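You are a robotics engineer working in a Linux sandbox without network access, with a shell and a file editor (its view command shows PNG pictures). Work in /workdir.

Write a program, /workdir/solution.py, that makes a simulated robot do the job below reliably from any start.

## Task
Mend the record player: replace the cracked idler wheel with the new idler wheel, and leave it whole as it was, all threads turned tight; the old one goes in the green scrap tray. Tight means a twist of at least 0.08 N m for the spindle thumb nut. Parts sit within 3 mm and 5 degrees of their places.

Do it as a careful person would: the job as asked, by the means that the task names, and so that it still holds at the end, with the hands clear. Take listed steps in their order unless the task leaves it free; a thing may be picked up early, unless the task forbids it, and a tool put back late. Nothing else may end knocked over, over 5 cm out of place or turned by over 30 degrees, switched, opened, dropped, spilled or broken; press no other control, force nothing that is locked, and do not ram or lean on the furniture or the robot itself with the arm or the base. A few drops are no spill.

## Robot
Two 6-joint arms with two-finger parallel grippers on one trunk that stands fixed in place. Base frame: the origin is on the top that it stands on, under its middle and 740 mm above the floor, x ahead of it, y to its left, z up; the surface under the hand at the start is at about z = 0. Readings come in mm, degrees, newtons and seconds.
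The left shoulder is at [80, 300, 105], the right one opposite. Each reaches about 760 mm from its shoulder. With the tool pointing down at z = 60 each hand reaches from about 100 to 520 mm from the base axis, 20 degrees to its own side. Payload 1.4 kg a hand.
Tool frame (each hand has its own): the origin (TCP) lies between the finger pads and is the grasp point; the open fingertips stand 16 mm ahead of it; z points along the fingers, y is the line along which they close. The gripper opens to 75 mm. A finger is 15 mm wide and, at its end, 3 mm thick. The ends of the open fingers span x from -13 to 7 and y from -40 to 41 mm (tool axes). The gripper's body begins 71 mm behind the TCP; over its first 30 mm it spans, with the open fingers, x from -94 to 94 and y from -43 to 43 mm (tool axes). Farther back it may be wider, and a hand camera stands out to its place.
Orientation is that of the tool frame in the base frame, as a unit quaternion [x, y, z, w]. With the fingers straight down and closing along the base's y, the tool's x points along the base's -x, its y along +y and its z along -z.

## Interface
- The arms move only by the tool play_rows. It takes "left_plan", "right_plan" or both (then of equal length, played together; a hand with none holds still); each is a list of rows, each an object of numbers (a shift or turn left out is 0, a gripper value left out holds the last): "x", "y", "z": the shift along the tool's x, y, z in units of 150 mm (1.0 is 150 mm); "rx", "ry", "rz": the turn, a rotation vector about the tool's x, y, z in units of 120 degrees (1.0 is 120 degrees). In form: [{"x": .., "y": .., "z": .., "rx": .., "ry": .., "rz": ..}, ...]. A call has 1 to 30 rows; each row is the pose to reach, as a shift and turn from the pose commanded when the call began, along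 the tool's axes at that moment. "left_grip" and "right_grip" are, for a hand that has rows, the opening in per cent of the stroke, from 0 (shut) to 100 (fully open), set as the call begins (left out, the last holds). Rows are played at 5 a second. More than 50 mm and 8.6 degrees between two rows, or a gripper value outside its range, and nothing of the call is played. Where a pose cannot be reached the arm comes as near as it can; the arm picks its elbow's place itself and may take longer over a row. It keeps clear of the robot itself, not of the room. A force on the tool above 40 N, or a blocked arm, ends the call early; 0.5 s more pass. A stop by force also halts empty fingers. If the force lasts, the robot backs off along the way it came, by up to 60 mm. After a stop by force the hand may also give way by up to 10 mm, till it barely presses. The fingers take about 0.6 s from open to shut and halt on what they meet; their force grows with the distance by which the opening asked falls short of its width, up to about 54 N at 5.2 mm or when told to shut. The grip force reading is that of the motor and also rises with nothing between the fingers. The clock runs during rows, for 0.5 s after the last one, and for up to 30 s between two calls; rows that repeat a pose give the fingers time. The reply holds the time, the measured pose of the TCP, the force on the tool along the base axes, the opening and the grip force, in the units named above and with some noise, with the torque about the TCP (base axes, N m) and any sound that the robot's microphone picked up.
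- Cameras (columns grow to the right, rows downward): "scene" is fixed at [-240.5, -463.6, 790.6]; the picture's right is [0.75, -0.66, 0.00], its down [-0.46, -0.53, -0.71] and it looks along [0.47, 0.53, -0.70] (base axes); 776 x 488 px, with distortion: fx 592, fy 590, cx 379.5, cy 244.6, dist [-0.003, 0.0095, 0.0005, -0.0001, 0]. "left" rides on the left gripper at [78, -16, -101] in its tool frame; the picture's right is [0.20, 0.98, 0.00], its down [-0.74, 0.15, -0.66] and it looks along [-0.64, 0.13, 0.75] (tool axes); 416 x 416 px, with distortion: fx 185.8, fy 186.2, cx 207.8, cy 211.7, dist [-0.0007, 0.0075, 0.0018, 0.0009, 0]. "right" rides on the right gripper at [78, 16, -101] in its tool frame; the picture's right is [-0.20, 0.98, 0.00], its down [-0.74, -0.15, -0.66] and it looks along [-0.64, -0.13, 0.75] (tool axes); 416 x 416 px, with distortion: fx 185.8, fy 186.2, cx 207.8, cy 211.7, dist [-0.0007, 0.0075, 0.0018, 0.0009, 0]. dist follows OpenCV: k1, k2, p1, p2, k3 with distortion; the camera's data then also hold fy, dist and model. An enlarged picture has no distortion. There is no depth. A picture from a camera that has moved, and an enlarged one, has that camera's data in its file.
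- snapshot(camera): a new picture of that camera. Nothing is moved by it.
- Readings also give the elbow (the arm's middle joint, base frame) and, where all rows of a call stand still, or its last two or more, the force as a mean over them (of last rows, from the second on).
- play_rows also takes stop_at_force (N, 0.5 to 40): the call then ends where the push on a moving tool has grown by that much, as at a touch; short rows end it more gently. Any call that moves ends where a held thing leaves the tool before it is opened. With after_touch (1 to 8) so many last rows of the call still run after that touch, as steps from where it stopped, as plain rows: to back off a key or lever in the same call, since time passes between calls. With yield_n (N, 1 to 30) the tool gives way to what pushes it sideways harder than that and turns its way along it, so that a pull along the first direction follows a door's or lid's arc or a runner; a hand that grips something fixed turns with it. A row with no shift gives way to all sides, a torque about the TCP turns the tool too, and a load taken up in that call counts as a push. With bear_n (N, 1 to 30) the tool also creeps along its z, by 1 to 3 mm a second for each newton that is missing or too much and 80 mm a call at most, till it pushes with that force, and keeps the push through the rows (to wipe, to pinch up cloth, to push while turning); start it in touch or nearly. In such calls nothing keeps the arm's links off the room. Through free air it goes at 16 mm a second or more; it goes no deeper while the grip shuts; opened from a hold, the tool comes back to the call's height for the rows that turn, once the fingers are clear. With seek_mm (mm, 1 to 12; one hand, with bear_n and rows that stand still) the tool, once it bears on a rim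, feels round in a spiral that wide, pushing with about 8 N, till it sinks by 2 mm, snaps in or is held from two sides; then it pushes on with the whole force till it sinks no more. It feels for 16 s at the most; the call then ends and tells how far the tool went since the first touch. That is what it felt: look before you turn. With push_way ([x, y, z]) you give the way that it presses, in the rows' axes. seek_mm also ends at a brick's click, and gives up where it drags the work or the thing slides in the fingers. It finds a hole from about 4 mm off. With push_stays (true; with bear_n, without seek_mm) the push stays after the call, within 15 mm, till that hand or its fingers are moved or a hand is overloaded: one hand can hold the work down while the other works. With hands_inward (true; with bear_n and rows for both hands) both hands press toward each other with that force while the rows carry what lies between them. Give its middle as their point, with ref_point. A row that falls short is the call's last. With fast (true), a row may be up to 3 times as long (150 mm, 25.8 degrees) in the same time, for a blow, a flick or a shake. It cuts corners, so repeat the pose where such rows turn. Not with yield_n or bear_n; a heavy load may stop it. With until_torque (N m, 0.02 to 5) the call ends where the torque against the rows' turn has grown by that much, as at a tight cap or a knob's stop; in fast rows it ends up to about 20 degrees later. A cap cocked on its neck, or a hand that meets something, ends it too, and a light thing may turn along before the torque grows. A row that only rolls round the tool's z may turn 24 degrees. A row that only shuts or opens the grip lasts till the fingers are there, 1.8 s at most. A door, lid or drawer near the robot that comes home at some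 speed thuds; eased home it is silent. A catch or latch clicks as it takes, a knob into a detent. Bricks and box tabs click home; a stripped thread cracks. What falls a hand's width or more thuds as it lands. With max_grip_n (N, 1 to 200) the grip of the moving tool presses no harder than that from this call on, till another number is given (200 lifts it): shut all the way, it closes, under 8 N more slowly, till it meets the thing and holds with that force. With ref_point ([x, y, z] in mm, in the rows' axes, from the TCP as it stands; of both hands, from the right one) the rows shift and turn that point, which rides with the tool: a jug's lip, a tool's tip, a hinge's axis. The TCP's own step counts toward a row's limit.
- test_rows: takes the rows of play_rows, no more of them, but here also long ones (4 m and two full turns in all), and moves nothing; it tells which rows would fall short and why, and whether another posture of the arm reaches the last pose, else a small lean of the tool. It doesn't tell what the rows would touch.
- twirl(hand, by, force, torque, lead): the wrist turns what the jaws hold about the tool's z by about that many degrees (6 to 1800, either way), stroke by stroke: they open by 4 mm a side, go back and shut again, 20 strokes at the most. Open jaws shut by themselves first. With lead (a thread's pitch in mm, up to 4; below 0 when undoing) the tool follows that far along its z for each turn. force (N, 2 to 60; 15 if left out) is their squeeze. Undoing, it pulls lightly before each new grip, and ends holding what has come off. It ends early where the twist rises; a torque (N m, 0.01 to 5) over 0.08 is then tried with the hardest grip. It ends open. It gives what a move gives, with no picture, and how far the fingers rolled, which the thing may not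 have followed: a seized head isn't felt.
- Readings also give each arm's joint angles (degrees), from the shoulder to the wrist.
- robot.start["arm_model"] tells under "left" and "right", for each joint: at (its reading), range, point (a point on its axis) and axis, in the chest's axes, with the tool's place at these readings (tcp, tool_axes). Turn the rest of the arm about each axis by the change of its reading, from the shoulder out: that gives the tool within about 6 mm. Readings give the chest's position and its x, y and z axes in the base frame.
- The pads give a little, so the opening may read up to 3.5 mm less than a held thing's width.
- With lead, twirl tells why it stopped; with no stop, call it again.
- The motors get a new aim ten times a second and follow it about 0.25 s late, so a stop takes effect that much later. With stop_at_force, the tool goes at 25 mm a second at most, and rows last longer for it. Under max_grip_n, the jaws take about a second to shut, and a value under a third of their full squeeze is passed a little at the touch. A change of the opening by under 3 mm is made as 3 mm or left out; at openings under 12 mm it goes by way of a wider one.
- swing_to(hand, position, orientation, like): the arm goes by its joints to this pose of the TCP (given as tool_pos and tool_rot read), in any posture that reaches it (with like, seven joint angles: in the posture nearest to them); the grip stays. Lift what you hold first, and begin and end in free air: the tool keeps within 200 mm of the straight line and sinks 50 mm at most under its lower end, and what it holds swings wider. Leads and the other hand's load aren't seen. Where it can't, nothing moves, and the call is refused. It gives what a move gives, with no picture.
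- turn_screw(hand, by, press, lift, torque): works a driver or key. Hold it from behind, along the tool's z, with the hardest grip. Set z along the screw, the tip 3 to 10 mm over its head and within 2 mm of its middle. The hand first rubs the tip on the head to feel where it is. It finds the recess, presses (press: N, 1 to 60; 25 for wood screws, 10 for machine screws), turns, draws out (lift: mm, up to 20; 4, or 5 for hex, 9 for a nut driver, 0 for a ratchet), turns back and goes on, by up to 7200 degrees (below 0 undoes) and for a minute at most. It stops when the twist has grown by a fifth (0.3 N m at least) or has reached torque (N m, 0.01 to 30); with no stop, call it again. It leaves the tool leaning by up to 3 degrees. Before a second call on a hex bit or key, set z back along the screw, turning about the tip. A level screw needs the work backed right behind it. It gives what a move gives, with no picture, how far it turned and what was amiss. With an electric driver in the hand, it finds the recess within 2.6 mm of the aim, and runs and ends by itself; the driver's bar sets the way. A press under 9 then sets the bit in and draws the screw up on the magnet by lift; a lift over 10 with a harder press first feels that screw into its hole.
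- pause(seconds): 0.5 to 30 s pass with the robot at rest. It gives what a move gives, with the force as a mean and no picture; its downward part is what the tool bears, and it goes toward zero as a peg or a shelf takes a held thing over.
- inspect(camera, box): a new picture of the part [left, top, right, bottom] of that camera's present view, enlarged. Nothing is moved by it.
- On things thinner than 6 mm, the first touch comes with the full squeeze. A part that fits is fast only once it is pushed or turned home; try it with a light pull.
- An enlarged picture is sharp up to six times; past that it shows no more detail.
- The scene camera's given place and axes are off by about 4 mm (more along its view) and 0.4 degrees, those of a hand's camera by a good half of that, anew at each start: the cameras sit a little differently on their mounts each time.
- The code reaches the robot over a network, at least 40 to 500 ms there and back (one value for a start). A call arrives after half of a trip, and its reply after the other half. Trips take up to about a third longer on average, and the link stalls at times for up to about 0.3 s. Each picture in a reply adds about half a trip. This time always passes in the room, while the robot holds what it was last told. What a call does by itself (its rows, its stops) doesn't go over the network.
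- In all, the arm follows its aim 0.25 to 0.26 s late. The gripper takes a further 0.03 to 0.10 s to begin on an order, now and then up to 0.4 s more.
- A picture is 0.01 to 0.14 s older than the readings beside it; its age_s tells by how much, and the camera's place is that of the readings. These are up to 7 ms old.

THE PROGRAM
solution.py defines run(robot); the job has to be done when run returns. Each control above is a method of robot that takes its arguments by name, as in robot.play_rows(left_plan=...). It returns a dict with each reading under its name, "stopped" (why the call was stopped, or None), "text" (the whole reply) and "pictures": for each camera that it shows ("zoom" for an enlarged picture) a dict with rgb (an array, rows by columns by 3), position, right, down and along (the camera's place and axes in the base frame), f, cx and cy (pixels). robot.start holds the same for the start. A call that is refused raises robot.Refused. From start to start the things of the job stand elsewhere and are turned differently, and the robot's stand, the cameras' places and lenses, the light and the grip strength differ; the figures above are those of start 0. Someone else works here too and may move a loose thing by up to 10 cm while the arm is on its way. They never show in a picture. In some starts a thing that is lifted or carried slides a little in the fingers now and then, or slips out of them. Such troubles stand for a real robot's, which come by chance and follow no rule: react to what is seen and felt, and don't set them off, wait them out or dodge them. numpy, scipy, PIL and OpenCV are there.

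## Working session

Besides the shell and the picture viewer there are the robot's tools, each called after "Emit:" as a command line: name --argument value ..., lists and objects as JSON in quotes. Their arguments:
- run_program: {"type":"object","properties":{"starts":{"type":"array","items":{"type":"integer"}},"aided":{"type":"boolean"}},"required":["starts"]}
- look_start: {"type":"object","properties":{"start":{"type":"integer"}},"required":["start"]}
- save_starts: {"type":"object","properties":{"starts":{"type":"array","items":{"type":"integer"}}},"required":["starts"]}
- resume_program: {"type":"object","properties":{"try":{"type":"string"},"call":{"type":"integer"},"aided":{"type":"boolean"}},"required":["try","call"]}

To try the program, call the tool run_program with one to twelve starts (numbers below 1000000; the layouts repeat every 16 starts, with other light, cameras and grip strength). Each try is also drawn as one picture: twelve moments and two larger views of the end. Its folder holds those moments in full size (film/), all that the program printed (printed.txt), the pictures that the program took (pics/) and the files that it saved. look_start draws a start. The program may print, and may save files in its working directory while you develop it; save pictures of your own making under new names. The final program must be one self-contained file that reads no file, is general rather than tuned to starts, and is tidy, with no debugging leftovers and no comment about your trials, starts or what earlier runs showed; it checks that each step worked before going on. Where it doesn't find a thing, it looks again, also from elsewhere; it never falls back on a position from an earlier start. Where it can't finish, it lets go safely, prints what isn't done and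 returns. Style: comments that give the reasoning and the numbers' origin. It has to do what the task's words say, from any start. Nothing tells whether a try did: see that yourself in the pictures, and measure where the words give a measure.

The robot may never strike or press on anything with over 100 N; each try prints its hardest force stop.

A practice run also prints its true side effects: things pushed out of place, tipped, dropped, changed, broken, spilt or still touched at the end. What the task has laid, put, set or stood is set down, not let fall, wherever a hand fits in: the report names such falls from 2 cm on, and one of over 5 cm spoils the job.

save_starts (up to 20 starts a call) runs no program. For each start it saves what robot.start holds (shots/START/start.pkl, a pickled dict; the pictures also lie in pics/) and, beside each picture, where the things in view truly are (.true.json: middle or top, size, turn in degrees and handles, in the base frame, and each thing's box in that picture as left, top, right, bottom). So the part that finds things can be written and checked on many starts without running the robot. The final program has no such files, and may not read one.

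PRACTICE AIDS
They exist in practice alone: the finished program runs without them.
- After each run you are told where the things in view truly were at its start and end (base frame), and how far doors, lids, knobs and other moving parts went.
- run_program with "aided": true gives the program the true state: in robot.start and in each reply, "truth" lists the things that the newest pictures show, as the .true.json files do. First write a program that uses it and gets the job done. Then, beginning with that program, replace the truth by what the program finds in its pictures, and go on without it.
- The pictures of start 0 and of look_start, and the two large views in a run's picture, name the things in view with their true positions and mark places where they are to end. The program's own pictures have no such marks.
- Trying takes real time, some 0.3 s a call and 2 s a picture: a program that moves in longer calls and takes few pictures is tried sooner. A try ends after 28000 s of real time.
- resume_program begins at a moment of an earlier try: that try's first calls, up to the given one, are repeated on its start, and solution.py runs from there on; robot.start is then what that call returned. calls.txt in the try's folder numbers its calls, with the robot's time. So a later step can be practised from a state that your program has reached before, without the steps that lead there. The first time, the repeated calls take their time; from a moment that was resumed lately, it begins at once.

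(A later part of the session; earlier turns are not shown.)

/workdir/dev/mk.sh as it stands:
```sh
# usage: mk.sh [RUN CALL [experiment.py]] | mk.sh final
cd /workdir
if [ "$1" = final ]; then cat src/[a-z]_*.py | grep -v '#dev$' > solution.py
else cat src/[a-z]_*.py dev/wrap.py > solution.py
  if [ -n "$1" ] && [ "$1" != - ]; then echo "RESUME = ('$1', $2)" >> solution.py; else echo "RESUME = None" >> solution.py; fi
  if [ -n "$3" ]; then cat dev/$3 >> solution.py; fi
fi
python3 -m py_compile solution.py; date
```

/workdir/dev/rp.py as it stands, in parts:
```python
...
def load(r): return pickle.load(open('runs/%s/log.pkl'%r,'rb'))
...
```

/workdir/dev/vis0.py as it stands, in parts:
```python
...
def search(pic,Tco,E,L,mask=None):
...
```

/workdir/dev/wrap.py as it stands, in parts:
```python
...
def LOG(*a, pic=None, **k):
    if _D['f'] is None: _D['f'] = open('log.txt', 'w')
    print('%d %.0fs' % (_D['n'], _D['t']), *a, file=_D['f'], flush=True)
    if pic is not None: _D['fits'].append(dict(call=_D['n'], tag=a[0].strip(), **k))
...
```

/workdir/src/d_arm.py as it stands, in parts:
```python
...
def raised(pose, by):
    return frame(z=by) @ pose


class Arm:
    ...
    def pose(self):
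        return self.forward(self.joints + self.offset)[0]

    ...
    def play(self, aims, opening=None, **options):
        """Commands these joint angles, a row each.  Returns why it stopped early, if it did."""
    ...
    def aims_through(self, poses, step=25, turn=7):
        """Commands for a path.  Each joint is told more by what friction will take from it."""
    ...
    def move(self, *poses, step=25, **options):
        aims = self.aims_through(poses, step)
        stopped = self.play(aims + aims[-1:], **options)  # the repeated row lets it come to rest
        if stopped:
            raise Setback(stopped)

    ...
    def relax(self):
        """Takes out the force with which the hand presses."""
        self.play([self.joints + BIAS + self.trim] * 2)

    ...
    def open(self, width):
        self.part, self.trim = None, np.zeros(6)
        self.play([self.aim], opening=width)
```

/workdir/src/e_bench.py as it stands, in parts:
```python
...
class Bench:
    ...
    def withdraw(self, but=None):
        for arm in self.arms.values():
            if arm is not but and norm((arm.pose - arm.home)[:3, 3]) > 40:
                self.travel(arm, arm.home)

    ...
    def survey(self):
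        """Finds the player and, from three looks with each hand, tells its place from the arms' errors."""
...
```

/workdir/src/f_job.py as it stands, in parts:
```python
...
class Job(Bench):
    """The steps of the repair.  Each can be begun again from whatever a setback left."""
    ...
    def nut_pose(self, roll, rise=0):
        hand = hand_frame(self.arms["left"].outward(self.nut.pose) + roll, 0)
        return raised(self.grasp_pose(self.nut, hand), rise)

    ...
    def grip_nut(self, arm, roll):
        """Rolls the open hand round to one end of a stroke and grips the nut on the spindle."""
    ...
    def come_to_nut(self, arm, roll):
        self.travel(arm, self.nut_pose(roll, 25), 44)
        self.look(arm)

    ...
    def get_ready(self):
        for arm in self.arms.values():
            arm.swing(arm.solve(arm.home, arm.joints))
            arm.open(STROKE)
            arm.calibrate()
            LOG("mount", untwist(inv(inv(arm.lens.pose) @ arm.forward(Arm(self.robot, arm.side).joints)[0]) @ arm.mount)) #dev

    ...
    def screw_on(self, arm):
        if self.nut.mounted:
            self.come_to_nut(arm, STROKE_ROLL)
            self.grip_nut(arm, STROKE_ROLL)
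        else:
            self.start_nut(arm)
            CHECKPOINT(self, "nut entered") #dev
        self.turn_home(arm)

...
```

Emit:
run_program --starts '[2,7,6,20,24,27,28,29,30,31,26,17]' --aided true

```text
start 2: the program ran to its end; ended at 758 s after 516 calls; force stops 0; side effects: none; picture: runs/022_start2/film.png
truly, at the start (base frame, mm): portable record player middle [250.0, 95.0, 56.0], turned -82.0 degrees; new idler wheel middle [61.0, -89.0, 5.0], turned -78.0 degrees; turntable platter middle [249.0, 128.0, 82.0], turned -82.0 degrees; spindle thumb nut middle [249.0, 128.0, 108.0], turned -82.0 degrees; scrap top [263.0, -175.0, 4.0], turned -90.0 degrees; tent card middle [428.0, -400.0, 25.0], turned -90.0 degrees; green scrap tray middle [263.0, -175.0, 11.0], turned -90.0 degrees; finished oil lamp middle [448.0, -520.0, 111.0], turned -120.0 degrees; shade ring middle [208.0, -390.0, 5.0], turned -70.0 degrees; leaflet middle [506.0, 64.0, 133.0], turned -85.0 degrees; china lamp font middle [178.0, -580.0, 48.0], turned -90.0 degrees; lamp burner middle [81.0, -446.0, 20.0], turned 50.0 degrees
truly, at the end (base frame, mm): portable record player middle [250.0, 95.0, 56.0], turned -82.0 degrees; turntable platter middle [249.0, 128.0, 82.0], turned -93.0 degrees; spindle thumb nut middle [249.0, 128.0, 108.0], turned -13.0 degrees; cracked idler wheel middle [255.0, -178.0, 9.0], turned -138.0 degrees; scrap top [263.0, -175.0, 4.0], turned -90.0 degrees; shade ring middle [208.0, -390.0, 5.0], turned -70.0 degrees; green scrap tray middle [263.0, -175.0, 11.0], turned -90.0 degrees; tent card middle [428.0, -400.0, 25.0], turned -90.0 degrees; finished oil lamp middle [448.0, -520.0, 111.0], turned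 -120.0 degrees; china lamp font middle [178.0, -580.0, 48.0], turned -90.0 degrees; leaflet middle [506.0, 64.0, 133.0], turned -85.0 degrees
The record player is mended.

start 7: the program ran to its end; ended at 636 s after 470 calls; force stops 0; side effects: none; picture: runs/022_start7/film.png
truly, at the start (base frame, mm): portable record player middle [248.0, 51.0, 56.0], turned -76.0 degrees; new idler wheel middle [70.0, -85.0, 5.0], turned -66.0 degrees; turntable platter middle [245.0, 83.0, 82.0], turned -76.0 degrees; spindle thumb nut middle [245.0, 83.0, 108.0], turned -76.0 degrees; scrap top [263.0, -175.0, 4.0], turned -90.0 degrees; tent card middle [428.0, -400.0, 25.0], turned -90.0 degrees; green scrap tray middle [263.0, -175.0, 11.0], turned -90.0 degrees; finished oil lamp middle [448.0, -520.0, 111.0], turned -120.0 degrees; leaflet middle [522.0, -99.0, 133.0], turned -94.0 degrees; shade ring middle [208.0, -390.0, 5.0], turned -70.0 degrees; china lamp font middle [178.0, -580.0, 48.0], turned -90.0 degrees; lamp burner middle [81.0, -446.0, 20.0], turned 50.0 degrees
truly, at the end (base frame, mm): portable record player middle [249.0, 51.0, 56.0], turned -76.0 degrees; turntable platter middle [245.0, 84.0, 82.0], turned -78.0 degrees; spindle thumb nut middle [245.0, 83.0, 108.0], turned -19.0 degrees; cracked idler wheel middle [260.0, -178.0, 9.0], turned -140.0 degrees; scrap top [263.0, -175.0, 4.0], turned -90.0 degrees; shade ring middle [208.0, -390.0, 5.0], turned -70.0 degrees; green scrap tray middle [263.0, -175.0, 11.0], turned -90.0 degrees; tent card middle [428.0, -400.0, 25.0], turned -90.0 degrees; lamp burner middle [81.0, -446.0, 20.0], turned 50.0 degrees; finished oil lamp middle [448.0, -520.0, 111.0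], turned -120.0 degrees; china lamp font middle [178.0, -580.0, 48.0], turned -90.0 degrees; leaflet middle [522.0, -99.0, 133.0], turned -94.0 degrees
The record player is mended.

start 6: the program ran to its end; ended at 679 s after 554 calls; force stops 0; side effects: none; picture: runs/022_start6/film.png
truly, at the start (base frame, mm): portable record player middle [270.0, 41.0, 56.0], turned -77.0 degrees; new idler wheel middle [157.0, -227.0, 5.0], turned -75.0 degrees; turntable platter middle [267.0, 73.0, 82.0], turned -77.0 degrees; spindle thumb nut middle [267.0, 73.0, 108.0], turned -77.0 degrees; scrap top [263.0, -175.0, 4.0], turned -90.0 degrees; tent card middle [428.0, -400.0, 25.0], turned -90.0 degrees; green scrap tray middle [263.0, -175.0, 11.0], turned -90.0 degrees; finished oil lamp middle [448.0, -520.0, 111.0], turned -120.0 degrees; shade ring middle [208.0, -390.0, 5.0], turned -70.0 degrees; leaflet middle [517.0, 42.0, 133.0], turned -90.0 degrees; china lamp font middle [178.0, -580.0, 48.0], turned -90.0 degrees; lamp burner middle [81.0, -446.0, 20.0], turned 50.0 degrees
truly, at the end (base frame, mm): portable record player middle [270.0, 41.0, 56.0], turned -77.0 degrees; turntable platter middle [267.0, 74.0, 82.0], turned -79.0 degrees; spindle thumb nut middle [267.0, 73.0, 108.0], turned -19.0 degrees; cracked idler wheel middle [258.0, -177.0, 9.0], turned -147.0 degrees; scrap top [263.0, -175.0, 4.0], turned -90.0 degrees; shade ring middle [208.0, -390.0, 5.0], turned -70.0 degrees; green scrap tray middle [263.0, -175.0, 11.0], turned -90.0 degrees; tent card middle [428.0, -400.0, 25.0], turned -90.0 degrees; lamp burner middle [81.0, -446.0, 20.0], turned 50.0 degrees; finished oil lamp middle [448.0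, -520.0, 111.0], turned -120.0 degrees; china lamp font middle [178.0, -580.0, 48.0], turned -90.0 degrees; leaflet middle [517.0, 42.0, 133.0], turned -90.0 degrees
The record player is mended.

start 20: the program ran to its end; ended at 638 s after 555 calls; force stops 0; side effects: none; picture: runs/022_start20/film.png
truly, at the start (base frame, mm): portable record player middle [249.0, 72.0, 56.0], turned -103.0 degrees; new idler wheel middle [152.0, -244.0, 5.0], turned -78.0 degrees; turntable platter middle [260.0, 103.0, 82.0], turned -103.0 degrees; spindle thumb nut middle [260.0, 103.0, 108.0], turned -103.0 degrees; scrap top [263.0, -175.0, 4.0], turned -90.0 degrees; tent card middle [428.0, -400.0, 25.0], turned -90.0 degrees; green scrap tray middle [263.0, -175.0, 11.0], turned -90.0 degrees; finished oil lamp middle [448.0, -520.0, 111.0], turned -120.0 degrees; shade ring middle [208.0, -390.0, 5.0], turned -70.0 degrees; leaflet middle [501.0, -5.0, 133.0], turned -91.0 degrees; china lamp font middle [178.0, -580.0, 48.0], turned -90.0 degrees; lamp burner middle [81.0, -446.0, 20.0], turned 50.0 degrees
truly, at the end (base frame, mm): portable record player middle [249.0, 72.0, 56.0], turned -103.0 degrees; turntable platter middle [261.0, 103.0, 82.0], turned -100.0 degrees; spindle thumb nut middle [260.0, 103.0, 108.0], turned -54.0 degrees; cracked idler wheel middle [258.0, -179.0, 9.0], turned -149.0 degrees; scrap top [263.0, -175.0, 4.0], turned -90.0 degrees; shade ring middle [208.0, -390.0, 5.0], turned -70.0 degrees; green scrap tray middle [263.0, -175.0, 11.0], turned -90.0 degrees; tent card middle [428.0, -400.0, 25.0], turned -90.0 degrees; lamp burner middle [81.0, -446.0, 20.0], turned 50.0 degrees; finished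 oil lamp middle [448.0, -520.0, 111.0], turned -120.0 degrees; china lamp font middle [178.0, -580.0, 48.0], turned -90.0 degrees; leaflet middle [501.0, -5.0, 133.0], turned -91.0 degrees
The record player is mended.

start 24: the program ran to its end; ended at 737 s after 594 calls; force stops 0; side effects: none; picture: runs/022_start24/film.png
truly, at the start (base frame, mm): portable record player middle [220.0, 53.0, 56.0], turned -82.0 degrees; new idler wheel middle [48.0, -115.0, 5.0], turned -99.0 degrees; turntable platter middle [220.0, 85.0, 82.0], turned -82.0 degrees; spindle thumb nut middle [220.0, 85.0, 108.0], turned -82.0 degrees; scrap top [263.0, -175.0, 4.0], turned -90.0 degrees; tent card middle [428.0, -400.0, 25.0], turned -90.0 degrees; green scrap tray middle [263.0, -175.0, 11.0], turned -90.0 degrees; finished oil lamp middle [448.0, -520.0, 111.0], turned -120.0 degrees; shade ring middle [208.0, -390.0, 5.0], turned -70.0 degrees; leaflet middle [461.0, 79.0, 133.0], turned -88.0 degrees; china lamp font middle [178.0, -580.0, 48.0], turned -90.0 degrees
truly, at the end (base frame, mm): portable record player middle [220.0, 53.0, 56.0], turned -82.0 degrees; turntable platter middle [220.0, 85.0, 82.0], turned -84.0 degrees; spindle thumb nut middle [220.0, 85.0, 108.0], turned -51.0 degrees; cracked idler wheel middle [255.0, -178.0, 9.0], turned -152.0 degrees; scrap top [263.0, -175.0, 4.0], turned -90.0 degrees; shade ring middle [208.0, -390.0, 5.0], turned -70.0 degrees; green scrap tray middle [263.0, -175.0, 11.0], turned -90.0 degrees; tent card middle [428.0, -400.0, 25.0], turned -90.0 degrees; finished oil lamp middle [448.0, -520.0, 111.0], turned -120.0 degrees; leaflet middle [461.0, 79.0, 133.0], turned -88.0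 degrees; china lamp font middle [178.0, -580.0, 48.0], turned -90.0 degrees
Stopped, since the thumb nut does not come tight.  Not done: screw the thumb nut tight; take the hands clear.

start 27: the program ran to its end; ended at 626 s after 572 calls; force stops 0; side effects: none; picture: runs/022_start27/film.png
truly, at the start (base frame, mm): portable record player middle [198.0, 69.0, 56.0], turned -74.0 degrees; new idler wheel middle [53.0, -152.0, 5.0], turned -57.0 degrees; turntable platter middle [192.0, 101.0, 82.0], turned -74.0 degrees; spindle thumb nut middle [192.0, 101.0, 108.0], turned -74.0 degrees; scrap top [263.0, -175.0, 4.0], turned -90.0 degrees; tent card middle [428.0, -400.0, 25.0], turned -90.0 degrees; leaflet middle [503.0, 107.0, 133.0], turned -97.0 degrees; green scrap tray middle [263.0, -175.0, 11.0], turned -90.0 degrees; finished oil lamp middle [448.0, -520.0, 111.0], turned -120.0 degrees; shade ring middle [208.0, -390.0, 5.0], turned -70.0 degrees; china lamp font middle [178.0, -580.0, 48.0], turned -90.0 degrees; lamp burner middle [81.0, -446.0, 20.0], turned 50.0 degrees
truly, at the end (base frame, mm): portable record player middle [198.0, 69.0, 56.0], turned -74.0 degrees; turntable platter middle [192.0, 101.0, 82.0], turned -74.0 degrees; spindle thumb nut middle [192.0, 101.0, 108.0], turned -26.0 degrees; cracked idler wheel middle [256.0, -176.0, 9.0], turned -147.0 degrees; scrap top [263.0, -175.0, 4.0], turned -90.0 degrees; shade ring middle [208.0, -390.0, 5.0], turned -70.0 degrees; green scrap tray middle [263.0, -175.0, 11.0], turned -90.0 degrees; tent card middle [428.0, -400.0, 25.0], turned -90.0 degrees; lamp burner middle [81.0, -446.0, 20.0], turned 50.0 degrees; china lamp font middle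 [178.0, -580.0, 48.0], turned -90.0 degrees; finished oil lamp middle [448.0, -520.0, 111.0], turned -120.0 degrees; leaflet middle [503.0, 107.0, 133.0], turned -97.0 degrees
The record player is mended.

start 28: the program ran to its end; ended at 653 s after 479 calls; force stops 0; side effects: none; picture: runs/022_start28/film.png
truly, at the start (base frame, mm): portable record player middle [293.0, 57.0, 56.0], turned -90.0 degrees; new idler wheel middle [129.0, -124.0, 5.0], turned -94.0 degrees; turntable platter middle [297.0, 89.0, 82.0], turned -90.0 degrees; spindle thumb nut middle [297.0, 89.0, 108.0], turned -90.0 degrees; scrap top [263.0, -175.0, 4.0], turned -90.0 degrees; tent card middle [428.0, -400.0, 25.0], turned -90.0 degrees; green scrap tray middle [263.0, -175.0, 11.0], turned -90.0 degrees; finished oil lamp middle [448.0, -520.0, 111.0], turned -120.0 degrees; shade ring middle [208.0, -390.0, 5.0], turned -70.0 degrees; leaflet middle [537.0, 85.0, 133.0], turned -91.0 degrees
truly, at the end (base frame, mm): portable record player middle [293.0, 57.0, 56.0], turned -90.0 degrees; turntable platter middle [297.0, 89.0, 82.0], turned -90.0 degrees; spindle thumb nut middle [297.0, 89.0, 108.0], turned -44.0 degrees; cracked idler wheel middle [256.0, -178.0, 9.0], turned -150.0 degrees; scrap top [263.0, -175.0, 4.0], turned -90.0 degrees; shade ring middle [208.0, -390.0, 5.0], turned -70.0 degrees; green scrap tray middle [263.0, -175.0, 11.0], turned -90.0 degrees; tent card middle [428.0, -400.0, 25.0], turned -90.0 degrees; lamp burner middle [81.0, -446.0, 20.0], turned 50.0 degrees; finished oil lamp middle [448.0, -520.0, 111.0], turned -120.0 degrees; china lamp font middle [178.0, -580.0, 48.0], turned -90.0 degrees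; leaflet middle [537.0, 85.0, 133.0], turned -91.0 degrees
The record player is mended.

start 29: the program ran to its end; ended at 612 s after 520 calls; force stops 0; side effects: none; picture: runs/022_start29/film.png
truly, at the start (base frame, mm): portable record player middle [214.0, 34.0, 56.0], turned -87.0 degrees; new idler wheel middle [135.0, -194.0, 5.0], turned -125.0 degrees; turntable platter middle [216.0, 66.0, 82.0], turned -87.0 degrees; spindle thumb nut middle [216.0, 66.0, 108.0], turned -87.0 degrees; scrap top [263.0, -175.0, 4.0], turned -90.0 degrees; tent card middle [428.0, -400.0, 25.0], turned -90.0 degrees; green scrap tray middle [263.0, -175.0, 11.0], turned -90.0 degrees; finished oil lamp middle [448.0, -520.0, 111.0], turned -120.0 degrees; shade ring middle [208.0, -390.0, 5.0], turned -70.0 degrees; leaflet middle [495.0, -19.0, 133.0], turned -82.0 degrees; china lamp font middle [178.0, -580.0, 48.0], turned -90.0 degrees
truly, at the end (base frame, mm): portable record player middle [214.0, 34.0, 56.0], turned -87.0 degrees; turntable platter middle [216.0, 66.0, 82.0], turned -88.0 degrees; spindle thumb nut middle [216.0, 66.0, 108.0], turned -25.0 degrees; cracked idler wheel middle [256.0, -178.0, 9.0], turned -146.0 degrees; scrap top [263.0, -175.0, 4.0], turned -90.0 degrees; shade ring middle [208.0, -390.0, 5.0], turned -70.0 degrees; green scrap tray middle [263.0, -175.0, 11.0], turned -90.0 degrees; tent card middle [428.0, -400.0, 25.0], turned -90.0 degrees; finished oil lamp middle [448.0, -520.0, 111.0], turned -120.0 degrees; china lamp font middle [178.0, -580.0, 48.0], turned -90.0 degrees; leaflet middle [495.0, -19.0, 133.0], turned -82.0 degrees
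The record player is mended.

start 30: the program ran to its end; ended at 837 s after 490 calls; force stops 0; side effects: none; picture: runs/022_start30/film.png
truly, at the start (base frame, mm): portable record player middle [235.0, 74.0, 56.0], turned -59.0 degrees; new idler wheel middle [109.0, -171.0, 5.0], turned -93.0 degrees; turntable platter middle [222.0, 103.0, 82.0], turned -59.0 degrees; spindle thumb nut middle [222.0, 103.0, 108.0], turned -59.0 degrees; scrap top [263.0, -175.0, 4.0], turned -90.0 degrees; tent card middle [428.0, -400.0, 25.0], turned -90.0 degrees; green scrap tray middle [263.0, -175.0, 11.0], turned -90.0 degrees; finished oil lamp middle [448.0, -520.0, 111.0], turned -120.0 degrees; shade ring middle [208.0, -390.0, 5.0], turned -70.0 degrees; leaflet middle [507.0, 21.0, 133.0], turned -90.0 degrees; china lamp font middle [178.0, -580.0, 48.0], turned -90.0 degrees; lamp burner middle [81.0, -446.0, 20.0], turned 50.0 degrees
truly, at the end (base frame, mm): portable record player middle [236.0, 74.0, 56.0], turned -59.0 degrees; turntable platter middle [223.0, 104.0, 82.0], turned -60.0 degrees; spindle thumb nut middle [223.0, 104.0, 108.0], turned -22.0 degrees; cracked idler wheel middle [258.0, -179.0, 9.0], turned -144.0 degrees; scrap top [263.0, -177.0, 4.0], turned -90.0 degrees; shade ring middle [208.0, -390.0, 5.0], turned -70.0 degrees; green scrap tray middle [263.0, -177.0, 11.0], turned -90.0 degrees; tent card middle [428.0, -400.0, 25.0], turned -90.0 degrees; lamp burner middle [81.0, -446.0, 20.0], turned 50.0 degrees; china lamp font middle [178.0, -580.0, 48.0], turned -90.0 degrees; finished oil lamp middle [448.0, -520.0, 111.0], turned -120.0 degrees; leaflet middle [507.0, 21.0, 133.0], turned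 -90.0 degrees
The record player is mended.

start 31: the program ran to its end; ended at 712 s after 481 calls; force stops 0; side effects: none; picture: runs/022_start31/film.png
truly, at the start (base frame, mm): portable record player middle [219.0, 57.0, 56.0], turned -112.0 degrees; new idler wheel middle [166.0, -204.0, 5.0], turned -120.0 degrees; turntable platter middle [235.0, 85.0, 82.0], turned -112.0 degrees; spindle thumb nut middle [235.0, 85.0, 108.0], turned -112.0 degrees; scrap top [263.0, -175.0, 4.0], turned -90.0 degrees; tent card middle [428.0, -400.0, 25.0], turned -90.0 degrees; green scrap tray middle [263.0, -175.0, 11.0], turned -90.0 degrees; finished oil lamp middle [448.0, -520.0, 111.0], turned -120.0 degrees; shade ring middle [208.0, -390.0, 5.0], turned -70.0 degrees; leaflet middle [512.0, 39.0, 133.0], turned -93.0 degrees; china lamp font middle [178.0, -580.0, 48.0], turned -90.0 degrees; lamp burner middle [81.0, -446.0, 20.0], turned 50.0 degrees
truly, at the end (base frame, mm): portable record player middle [219.0, 57.0, 56.0], turned -112.0 degrees; turntable platter middle [235.0, 86.0, 82.0], turned -113.0 degrees; spindle thumb nut middle [235.0, 85.0, 108.0], turned -66.0 degrees; cracked idler wheel middle [256.0, -179.0, 9.0], turned -153.0 degrees; scrap top [263.0, -175.0, 4.0], turned -90.0 degrees; shade ring middle [208.0, -390.0, 5.0], turned -70.0 degrees; green scrap tray middle [263.0, -175.0, 11.0], turned -90.0 degrees; tent card middle [428.0, -400.0, 25.0], turned -90.0 degrees; finished oil lamp middle [448.0, -520.0, 111.0], turned -120.0 degrees; china lamp font middle [178.0, -580.0, 48.0], turned -90.0 degrees; leaflet middle [512.0, 39.0, 133.0], turned -93.0 degrees
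The record player is mended.

start 26: the program ran to its end; ended at 592 s after 486 calls; force stops 0; side effects: none; picture: runs/022_start26/film.png
truly, at the start (base frame, mm): portable record player middle [242.0, 54.0, 56.0], turned -73.0 degrees; new idler wheel middle [69.0, -161.0, 5.0], turned -62.0 degrees; turntable platter middle [236.0, 85.0, 82.0], turned -73.0 degrees; spindle thumb nut middle [236.0, 85.0, 108.0], turned -73.0 degrees; scrap top [263.0, -175.0, 4.0], turned -90.0 degrees; tent card middle [428.0, -400.0, 25.0], turned -90.0 degrees; green scrap tray middle [263.0, -175.0, 11.0], turned -90.0 degrees; leaflet middle [512.0, 99.0, 133.0], turned -93.0 degrees; finished oil lamp middle [448.0, -520.0, 111.0], turned -120.0 degrees; shade ring middle [208.0, -390.0, 5.0], turned -70.0 degrees; china lamp font middle [178.0, -580.0, 48.0], turned -90.0 degrees; lamp burner middle [81.0, -446.0, 20.0], turned 50.0 degrees
truly, at the end (base frame, mm): portable record player middle [242.0, 54.0, 56.0], turned -73.0 degrees; turntable platter middle [236.0, 86.0, 82.0], turned -70.0 degrees; spindle thumb nut middle [236.0, 85.0, 108.0], turned -24.0 degrees; cracked idler wheel middle [258.0, -181.0, 9.0], turned -147.0 degrees; scrap top [263.0, -179.0, 4.0], turned -90.0 degrees; shade ring middle [208.0, -390.0, 5.0], turned -70.0 degrees; green scrap tray middle [263.0, -179.0, 11.0], turned -90.0 degrees; tent card middle [428.0, -400.0, 25.0], turned -90.0 degrees; lamp burner middle [81.0, -446.0, 20.0], turned 50.0 degrees; finished oil lamp middle [448.0, -520.0, 111.0], turned -120.0 degrees; china lamp font middle [178.0, -580.0, 48.0], turned -90.0 degrees; leaflet middle [512.0, 99.0, 133.0], turned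 -93.0 degrees
The record player is mended.

start 17: the program ran to its end; ended at 759 s after 515 calls; force stops 0; side effects: none; picture: runs/022_start17/film.png
truly, at the start (base frame, mm): portable record player middle [224.0, 50.0, 56.0], turned -60.0 degrees; new idler wheel middle [36.0, -159.0, 5.0], turned -87.0 degrees; turntable platter middle [211.0, 80.0, 82.0], turned -60.0 degrees; spindle thumb nut middle [211.0, 80.0, 108.0], turned -60.0 degrees; scrap top [263.0, -175.0, 4.0], turned -90.0 degrees; tent card middle [428.0, -400.0, 25.0], turned -90.0 degrees; green scrap tray middle [263.0, -175.0, 11.0], turned -90.0 degrees; finished oil lamp middle [448.0, -520.0, 111.0], turned -120.0 degrees; shade ring middle [208.0, -390.0, 5.0], turned -70.0 degrees; leaflet middle [514.0, -49.0, 133.0], turned -84.0 degrees; china lamp font middle [178.0, -580.0, 48.0], turned -90.0 degrees; lamp burner middle [81.0, -446.0, 20.0], turned 50.0 degrees
truly, at the end (base frame, mm): portable record player middle [224.0, 50.0, 56.0], turned -60.0 degrees; turntable platter middle [211.0, 80.0, 82.0], turned -61.0 degrees; spindle thumb nut middle [212.0, 80.0, 108.0], turned 3.0 degrees; cracked idler wheel middle [256.0, -178.0, 9.0], turned -145.0 degrees; scrap top [263.0, -175.0, 4.0], turned -90.0 degrees; shade ring middle [208.0, -390.0, 5.0], turned -70.0 degrees; green scrap tray middle [263.0, -175.0, 11.0], turned -90.0 degrees; tent card middle [428.0, -400.0, 25.0], turned -90.0 degrees; lamp burner middle [81.0, -446.0, 20.0], turned 50.0 degrees; finished oil lamp middle [448.0, -520.0, 111.0], turned -120.0 degrees; china lamp font middle [178.0, -580.0, 48.0], turned -90.0 degrees; leaflet middle [514.0, -49.0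, 133.0], turned -84.0 degrees
The record player is mended.
```

```bash
cd /workdir; sh dev/mk.sh final >/dev/null; cp solution.py dev/final_022.py; for r in 2 7 6 20 24 27 28 29 30 31 26 17; do echo == $r $(grep -c 'at nut' runs/022_start$r/log.txt) entered: $(grep entered runs/022_start$r/log.txt | awk '$3=="entered"{printf "%s ",$4}') seated: $(grep seated runs/022_start$r/log.txt | awk '{printf "%s ",$4}'); grep '!!\|SETBACK' runs/022_start$r/log.txt | grep -v 'heard: snap\|heard: pop\|torque grew' | cut -c1-110 | sed 's/^[0-9]* [0-9]*s //' | sed 's/[0-9.]\+/N/g' | sort | uniq -c | sort -rn | head -8; done; grep 'stroke\|at nut' runs/022_start24/log.txt | tail -52 | head -34| sed 's/stopped in row//; s/(left hand)//; s/the commanded pose is now the measured one//; s/  */ /g' | cut -c1-130
```

```text
== 2 44 entered: 9.6 6.8 7.8 2.3 seated: 0.7 0.2 1.2
      1 !! play_rows ['stopped in row N (left hand): the held thing left the tool; the commanded pose is now 
      1 !! play_rows ['stopped in row N (left hand): the held thing left the tool; the commanded pose is now
== 7 24 entered: 6.8 2.3 6.7 10.0 2.3 seated: -0.5 -0.3 0.9
== 6 50 entered: 6.8 6.3 11.1 2.6 seated: 0.2 0.5 1.0
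      1 !! play_rows ['stopped in row N (left hand): the held thing left the tool; the commanded pose is now
== 20 28 entered: 10.1 5.9 9.1 2.6 seated: -0.4 0.1 0.7
== 24 51 entered: 8.1 6.8 9.3 2.3 seated: -0.5 0.1 1.0
      1 !! play_rows ['stopped in row N (left hand): the held thing left the tool; the commanded pose is now
== 27 31 entered: 9.1 6.4 7.8 2.4 seated: -0.8 0.1 0.9
      1 SETBACK the hand does not get to the new wheel
== 28 32 entered: 1.7 6.7 6.2 10.4 2.2 seated: 0.7 -0.4 0.1
      1 SETBACK the new wheel is not where it was
== 29 39 entered: 7.5 6.3 9.8 1.7 seated: 0.9 -0.0 0.9
      2 !! play_rows ['stopped in row N (left hand): the held thing left the tool; the commanded pose is now
== 30 36 entered: 7.1 6.1 7.0 2.4 seated: -0.7 0.1 1.0
      2 !! play_rows ['stopped in row N (left hand): the held thing left the tool; the commanded pose is now
== 31 42 entered: 7.9 6.5 10.1 1.9 seated: 0.1 -0.4 0.7
== 26 33 entered: 6.1 6.4 9.4 2.3 seated: -0.7 0.1 0.9
== 17 34 entered: 7.5 6.7 10.1 2.0 seated: -0.7 -0.1 0.5
      2 !! play_rows ['stopped in row N (left hand): the held thing left the tool; the commanded pose is now 
411 476s at nut z 107.52 [-1.97 2.08 -0.17 0.17 -0.02 -1.98]
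414 479s at nut z 107.74 [-1.02 -0.67 0.73 -0.24 0.21 -1.94]
416 482s stroke 4 : the torque grew by the amount asked; roll 79 [-0.13, 0.11, -0.07] [3.4, -0.9, 2.7] 22.0
421 486s at nut z 107.45 [-0.65 0.88 -0.77 -0.26 -0.3 -4.02]
423 491s stroke None roll -91 [-0.31, -0.32, 0.05] [-1.5, -0.8, 3.2] 23.8
428 496s at nut z 106.89 [-2. 1.35 0.08 -0.03 -0.2 -4.27]
431 499s at nut z 106.77 [-2.83 2.12 -0.99 -0. -0.15 -4.56]
434 501s at nut z 106.86 [-3.09 1.9 0.64 -0.18 0.03 -4.2 ]
436 506s stroke None roll -91 [-0.39, -0.2, 0.07] [-0.1, -0.8, 2.1] 23.1
441 511s at nut z 106.43 [-1.48 2.75 -1.06 0.18 0.06 -4.07]
444 514s at nut z 106.43 [-1.54 2.79 0.4 -0.01 -0.09 -4.17]
447 516s at nut z 106.27 [-2.4 2.83 0.83 -0.12 -0.12 -4.17]
449 521s stroke None roll -91 [-0.36, -0.33, 0.09] [-2.0, 0.1, 2.3] 22.2
454 526s at nut z 105.77 [-2.81 0.93 0.93 -0.01 0.08 -4.36]
457 528s at nut z 105.82 [-3.34 1.47 0.62 -0.14 -0.03 -4.27]
460 531s at nut z 105.85 [-1.81 1.91 0.07 0.14 0.22 -4.28]
462 534s stroke 4 : the torque grew by the amount asked; roll 84 [-0.15, 0.11, -0.03] [2.2, 0.4, 3.0] 22.2
467 538s at nut z 106.02 [-0.87 1.81 -0.21 0.18 0.19 -2.69]
470 540s at nut z 105.83 [-1.89 2.29 0.1 0.13 -0.09 -2.87]
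473 542s at nut z 105.80 [-1.48 1.38 -0.59 0.25 0.12 -3. ]
475 546s stroke 5 : the torque grew by the amount asked; roll 94 [-0.38, -0.28, -0.07] [1.0, 0.2, 2.0] 23.5
480 549s at nut z 105.99 [-2.15 1.38 -0.87 0.22 0.32 -0.79]
483 552s at nut z 106.03 [-1.99 1.22 -1.36 0.17 0.3 -0.77]
486 554s at nut z 105.95 [-1.6 1.01 -1.22 0.12 0.29 -0.75]
488 558s stroke 5 : the torque grew by the amount asked; roll 75 [-0.42, -0.06, -0.06] [1.9, 0.9, 2.6] 23.8
493 561s at nut z 106.12 [ 1.34 3.18 -0.75 0.06 0.12 -1.42]
496 564s at nut z 106.32 [-0.06 0.3 0.99 -0.17 -0.13 -1.87]
498 567s stroke 4 : the torque grew by the amount asked; roll 85 [-0.33, 0.03, -0.06] [2.6, -0.6, 3.1] 22.2
503 570s at nut z 105.89 [-0.45 0.73 1.52 -0.21 -0.45 -1.64]
505 576s stroke None roll -94 [-0.29, -0.31, 0.01] [-1.6, -1.0, 2.4] 23.5
510 581s at nut z 105.60 [-1.7 1.21 -0.53 -0.22 -0.14 -1.51]
513 584s at nut z 105.56 [-1.56 1.17 0.04 0.05 0.16 -1.53]
516 596s stroke None roll -96 [-0.39, -0.29, 0.09] [-0.5, -1.1, 2.7] 23.8
521 601s at nut z 105.17 [-0.9 1.82 0.37 -0.22 -0.24 -1.5 ]
```

```bash
cd /workdir && cat > dev/st.sh <<'E'
# st.sh RUN : compact stroke history of the tightening
python3 - "$@" <<'P'
import sys,re
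for r in sys.argv[1:]:
    on=False; out=[]; z=None
    for l in open('/workdir/runs/%s/log.txt'%r):
        if 'nut entered' in l: on=True
        if not on: continue
        m=re.search(r'at nut z ([\d.]+)',l)
        if m: z=float(m.group(1))
        m=re.search(r'stroke (.*) roll (-?\d+) \[.*?, .*?, (.*?)\]',l)
        if m: out.append('%s:%s%s(%s)'%('%.1f'%(z-100) if z else '-', 'T' if 'torque' in m.group(1) else 'L' if 'left the' in m.group(1) else '', m.group(2), m.group(3).replace('0.','.')))
    print(r[-7:],' '.join(out))
P
E
sh dev/st.sh 022_start24 022_start2 022_start7 022_start6 022_start20 022_start27 022_start29 022_start30 022_start31 022_start17
```

```text
start24 -:T88(-.03) 9.3:T52(-.04) 9.2:-93(.04) 8.8:-93(.04) 8.1:-93(.05) 7.7:T84(-.03) 7.7:T79(-.07) 7.5:-91(.05) 6.9:-91(.07) 6.3:-91(.09) 5.8:T84(-.03) 5.8:T94(-.07) 6.0:T75(-.06) 6.3:T85(-.06) 5.9:-94(.01) 5.6:-96(.09) 5.2:T-31(-.09) 4.9:-98(.03) 4.3:T-65(.03) 4.1:L24(-.03) 4.2:-97(.26) 4.0:-96(.18) 4.3:-97(.21) 3.8:-97(.18)
_start2 -:-96(.04) 9.3:T90(.02) 9.1:-92(.03) 8.6:-92(.02) 8.0:-92(.01) 7.3:-94(.01) 7.0:-92(.04) 6.4:-94(.09) 6.0:-92(.06) 5.5:-94(.02) 4.9:-94(.03) 4.6:-94(.03) 3.9:L-64(.0) 3.8:L-68(.04) 3.8:T-84(-.06) 3.8:T97(-.06)
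_start7 -:T88(-.07) 9.2:-94(.04) 8.7:-94(.04) 8.3:-95(.1) 7.7:-95(.07) 7.1:-94(.07) 6.6:-94(.04) 6.1:-94(.04) 5.5:-96(.05) 5.0:-96(.01) 4.5:-96(.09) 4.0:-95(.21) 3.5:T45(-.01) 3.7:T96(-.14)
_start6 -:T78(.0) 9.3:-92(.08) 8.8:-91(.03) 8.1:-92(.08) 7.8:-92(.04) 7.1:-92(.02) 6.5:-91(.08) 6.1:-93(.06) 5.7:-95(.06) 5.1:-95(.05) 4.5:-94(.08) 4.1:-94(.06) 3.6:L-28(-.05) 3.8:T95(.06) 3.8:T94(.05)
start20 -:-98(.1) 8.6:-97(.05) 8.1:-96(.06) 7.3:-96(.06) 6.9:-96(.08) 6.5:T-37(-.07) 5.9:-94(.04) 5.4:-96(.07) 4.8:-96(.08) 4.5:-96(.07) 4.0:T98(-.04) 3.9:-98(.08) 3.4:T14(-.06) 3.1:T98(-.11)
start27 -:T90(-.06) 9.3:-96(.05) 8.8:-96(.05) 8.7:-95(.04) 9.2:-94(.06) 7.8:-97(.06) 6.9:-97(.07) 6.6:-97(.05) 6.6:-95(.07) 5.5:-97(.06) 4.9:T96(-.06) 4.8:T-70(-.04) 4.5:-98(.05) 3.9:T-86(.01) 3.8:T96(-.09)
start29 -:T81(-.03) 10.1:-94(.03) 9.2:-96(.05) 8.8:-94(.03) 8.1:-94(.04) 7.7:-95(.04) 7.1:-96(.06) 6.4:-94(.05) 5.8:T-33(-.04) 5.4:T86(-.07) 5.3:-98(.03) 4.8:-98(.09) 4.9:-98(.07) 3.9:T51(-.01) 3.8:L11(.02) 3.5:L-69(-.05) 3.8:T-85(.01) 3.7:T97(-.07)
start30 -:-98(.09) 8.5:-98(.09) 8.0:-96(.05) 7.4:-96(.06) 6.8:T-36(-.04) 6.6:-93(.05) 6.1:-93(.05) 5.4:-96(.03) 4.9:-95(.06) 4.4:-95(.07) 3.9:-95(.04) 3.5:T34(.0) 3.2:L-67(-.01) 3.1:T24(-.05) 3.2:L22(.02) 3.3:T-85(-.09) 3.1:T97(-.19)
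start31 -:T82(-.07) 9.2:T-34(-.05) 9.0:-91(.05) 8.1:T-39(-.05) 7.8:-93(.04) 7.3:T-46(-.02) 6.9:T-63(-.04) 6.5:T-47(-.06) 6.2:T98(-.03) 6.1:-94(.03) 5.5:T16(-.08) 5.4:-99(.06) 4.7:T96(-.06) 4.8:-98(.04) 4.1:-98(.06) 3.9:T-63(-.04) 4.2:T90(-.12)
start17 -:T29(-.06) 10.6:-94(.01) 9.2:-95(.07) 8.5:-94(.01) 7.9:-95(.06) 7.5:-94(.03) 6.9:-94(.05) 6.5:-95(.06) 5.9:-94(.02) 5.3:-96(.06) 5.0:-96(.05) 4.5:-96(.1) 3.9:T82(.07) 3.8:-96(.67) 3.7:L-87(-.02) 3.8:T84(-.06) 3.8:L-97(-.05) 3.7:-96(.69) 3.7:-96(.69) 3.9:-96(.64) 3.8:T83(-.01) 3.9:T83(.04)
```

```bash
cd /workdir && cat > dev/t25.py <<'E'
import pickle,sys,re,numpy as np
L=pickle.load(open('/workdir/runs/%s/log.pkl'%sys.argv[1],'rb'))['calls']
for i,(n,k,o) in enumerate(L):
    if 'until_torque' in k and i>=int(sys.argv[2]):
        P=k['left_plan']; rz=[round(p['rz']*120) for p in P]; m=re.search(r'row (\d+).*: the (\w+)',o['stopped'] or '')
        print(i,'F' if k['fast'] else 's',len(P),rz[:4],rz[-1],'xyz',[round(P[0][a]*150,1) for a in 'xyz'],m.groups() if m else '', 'j6 %.0f>%.0f'%(L[i-1][2].get('left_joint angles',[0]*7)[6],o['left_joint angles'][6]),'tz %.2f>%.2f'%(L[i-1][2].get('left_wrist_torque',[0]*3)[2],o['left_wrist_torque'][2]),o['left_gripper_width'],o['left_grip_force'])
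E
python3 dev/t25.py 022_start17 440; echo;  python3 dev/t25.py 022_start24 0 | sed -n '1,8p;17,34p'; grep TEST runs/019_start*/log.txt | cut -c1-150
```

```text
447 s 30 [0, 7, 13, 19] 172 xyz [0.3, 0.6, 3.2]  j6 92>-54 tz -0.03>0.59 23.5 60.3
448 s 5 [6, 12, 18, 24] 29 xyz [-0.0, -0.0, -0.3]  j6 -54>-84 tz 0.59>0.67 21.9 60.2
455 s 30 [0, 7, 13, 19] 172 xyz [1.3, 0.7, 3.1]  j6 93>-54 tz -0.18>0.60 23.5 59.7
456 s 5 [6, 12, 18, 24] 29 xyz [0.0, -0.0, -0.2] ('4', 'held') j6 -54>-77 tz 0.60>-0.02 0.0 43.2
463 s 30 [1, 7, 13, 19] 172 xyz [-0.2, 0.6, 3.2] ('5', 'torque') j6 94>77 tz -0.13>-0.06 22.1 60.0
470 s 30 [-1, 6, 13, 19] 172 xyz [0.9, 0.2, 3.1]  j6 93>-54 tz -0.08>0.63 23.5 60.1
471 s 5 [6, 12, 18, 24] 29 xyz [0.0, -0.1, -0.3] ('5', 'held') j6 -54>-87 tz 0.63>-0.05 0.0 45.3
478 s 30 [0, 7, 13, 19] 172 xyz [1.3, 0.4, 10.7]  j6 93>-55 tz -0.04>0.58 23.5 59.5
479 s 5 [6, 12, 18, 24] 29 xyz [0.0, -0.0, -0.3]  j6 -55>-84 tz 0.58>0.69 21.9 59.9
486 s 30 [-1, 6, 12, 18] 171 xyz [-4.0, -0.7, 3.3]  j6 92>-54 tz -0.10>0.59 23.5 60.1
487 s 5 [6, 12, 18, 24] 29 xyz [0.0, -0.0, -0.2]  j6 -54>-84 tz 0.59>0.69 21.9 59.9
494 s 30 [0, 7, 13, 19] 172 xyz [0.2, -0.0, 3.6]  j6 93>-54 tz -0.07>0.61 23.5 59.6
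495 s 5 [6, 12, 18, 24] 29 xyz [0.1, -0.0, -0.3]  j6 -54>-84 tz 0.61>0.64 21.9 60.1
502 s 30 [0, 6, 13, 19] 172 xyz [-3.8, 0.7, 3.5] ('7', 'torque') j6 93>76 tz -0.15>-0.01 22.4 60.3
509 s 30 [1, 7, 14, 20] 173 xyz [2.5, 1.6, 4.3] ('6', 'torque') j6 94>76 tz -0.03>0.04 22.1 51.6

368 F 12 [0, 19, 37, 55] -159 xyz [-0.2, -1.6, 3.2] ('4', 'torque') j6 94>82 tz 0.00>-0.03 23.5 59.1
378 F 12 [0, 19, 37, 56] -159 xyz [-3.8, 0.3, 5.4] ('6', 'torque') j6 95>48 tz 0.03>-0.04 22.2 59.3
385 F 12 [1, 20, 38, 56] -158 xyz [-0.7, -0.0, 4.2]  j6 96>-80 tz -0.04>0.04 22.2 58.9
392 F 12 [2, 20, 38, 57] -158 xyz [3.3, 1.5, 4.4]  j6 96>-81 tz 0.01>0.04 22.9 58.7
399 F 12 [1, 20, 38, 56] -158 xyz [-0.1, 0.8, 3.7]  j6 96>-80 tz -0.06>0.05 23.5 59.5
406 F 12 [1, 20, 38, 56] -158 xyz [-0.7, 0.6, 10.9] ('4', 'torque') j6 96>77 tz -0.06>-0.03 23.5 58.7
416 F 12 [1, 19, 37, 55] -159 xyz [7.4, 0.1, 10.5] ('4', 'torque') j6 95>73 tz 0.07>-0.07 22.0 59.0
423 F 12 [0, 19, 37, 55] -159 xyz [-0.2, -0.6, 3.6]  j6 97>-78 tz 0.05>0.05 23.8 58.6
516 s 5 [6, 12, 18, 24] 29 xyz [0.0, -0.0, -0.1]  j6 -56>-84 tz 0.06>0.09 23.8 59.1
526 s 30 [0, 6, 12, 18] 171 xyz [-1.5, -0.6, 11.6] ('25', 'torque') j6 95>-24 tz 0.00>-0.09 22.2 58.8
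533 s 30 [0, 7, 13, 19] 172 xyz [0.9, 0.6, 2.3]  j6 93>-58 tz -0.03>0.06 22.0 54.0
534 s 5 [6, 12, 18, 24] 29 xyz [0.1, -0.0, -0.1]  j6 -58>-85 tz 0.06>0.03 22.0 54.4
544 s 30 [1, 7, 14, 20] 172 xyz [3.7, 1.7, -4.5] ('30', 'torque') j6 94>-54 tz -0.02>0.03 22.0 58.9
551 s 30 [0, 7, 13, 19] 171 xyz [1.4, 0.1, 3.8] ('14', 'held') j6 92>25 tz -0.06>-0.03 0.0 41.9
558 s 30 [0, 6, 13, 19] 172 xyz [-1.0, -0.7, 4.2]  j6 93>-54 tz -0.04>0.82 22.0 58.8
559 s 5 [6, 12, 18, 24] 29 xyz [0.1, -0.0, -0.1]  j6 -54>-85 tz 0.82>0.26 22.0 58.9
566 s 30 [0, 7, 13, 19] 172 xyz [0.2, -0.3, 4.5]  j6 93>-54 tz -0.05>0.73 22.0 58.8
567 s 5 [6, 12, 18, 24] 29 xyz [0.1, -0.0, -0.1]  j6 -54>-84 tz 0.73>0.18 22.0 58.6
574 s 30 [0, 7, 13, 19] 172 xyz [-0.2, 0.1, 3.9]  j6 94>-54 tz -0.07>0.76 22.0 59.3
575 s 5 [6, 12, 18, 24] 29 xyz [0.1, -0.0, -0.1]  j6 -54>-84 tz 0.76>0.21 23.3 59.1
582 s 30 [0, 7, 13, 19] 172 xyz [0.9, 0.1, 11.7]  j6 94>-54 tz -0.03>0.78 22.0 59.2
583 s 5 [6, 12, 18, 24] 29 xyz [0.1, -0.0, -0.1]  j6 -54>-84 tz 0.78>0.18 23.3 59.2
runs/019_start0/log.txt:459 659s TEST 25 0.3 stopped in row 9 (left hand): the torque grew by the amount asked; the commanded pose is now the measured
runs/019_start0/log.txt:466 673s TEST 25 0.5 None roll 11 [-0.01, 0.01, 0.09] 
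runs/019_start0/log.txt:473 682s TEST 60 0.5 stopped in row 9 (left hand): the torque grew by the amount asked; the commanded pose is now the measured
runs/019_start0/log.txt:480 695s TEST 60 0.8 None roll 13 [-0.08, 0.04, 0.43] 
runs/019_start0/log.txt:487 709s TEST 60 1.2 None roll 14 [0.02, -0.03, 0.42] 
runs/019_start0/log.txt:494 719s TEST 60 2 stopped in row 16 (left hand): the held thing left the tool; the commanded pose is now the measured one rol
```

```bash
cd /workdir && cat > dev/x5.py <<'E'
def _run(robot):
    job=Job(robot); job.get_ready(); job.survey(); arm=job.arms['left']; nut=job.nut
    def test(tag,sq,roll,angles):
        nut.squeeze=sq; job.grip_nut(arm,roll); out=[]; r0=arm.roll(arm.pose)
        def rd():
            T=np.array(arm.reply['left_wrist_torque']); F=np.array(arm.reply['left_wrist_force']); r=arm.pose[:3,:3]@[.044,0,0]
            return T[2],(T+np.cross(r,F))[2],(arm.joints-arm.aim)[5],r0-arm.roll(arm.pose),arm.width
        out.append((0,*rd()))
        for a in angles:
            st=arm.play(arm.aims_through([job.nut_pose(roll-a)],turn=6))
            out.append((a,*rd()))
            if st: break
        LOG('TEST',tag,sq,roll,np.array(out).round(2).tolist()); arm.relax()
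    job.come_to_nut(arm,100)
    for sq in (30,60):
        for roll in (100,20): test('tight',sq,roll,(3,6,9,12,16,20,25,30))
    test('tight',30,100,(10,40,70,100,130,160,190))
    nut.squeeze=60
    for k in range(3):
        job.grip_nut(arm,-100); arm.play(arm.aims_through([job.nut_pose(100,.5)],turn=20),fast=True)
    for sq in (30,60):
        for roll in (100,20): test('free',sq,roll,(3,6,9,12,16,20,25,30))
    for k in range(3): test('mixed',30,100,(10,40,70,100,130,160,190))
    arm.open(44); arm.move(raised(arm.pose,20)); job.withdraw()
E
sh dev/mk.sh - 0 x5.py
```

```text
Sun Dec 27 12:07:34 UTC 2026
```

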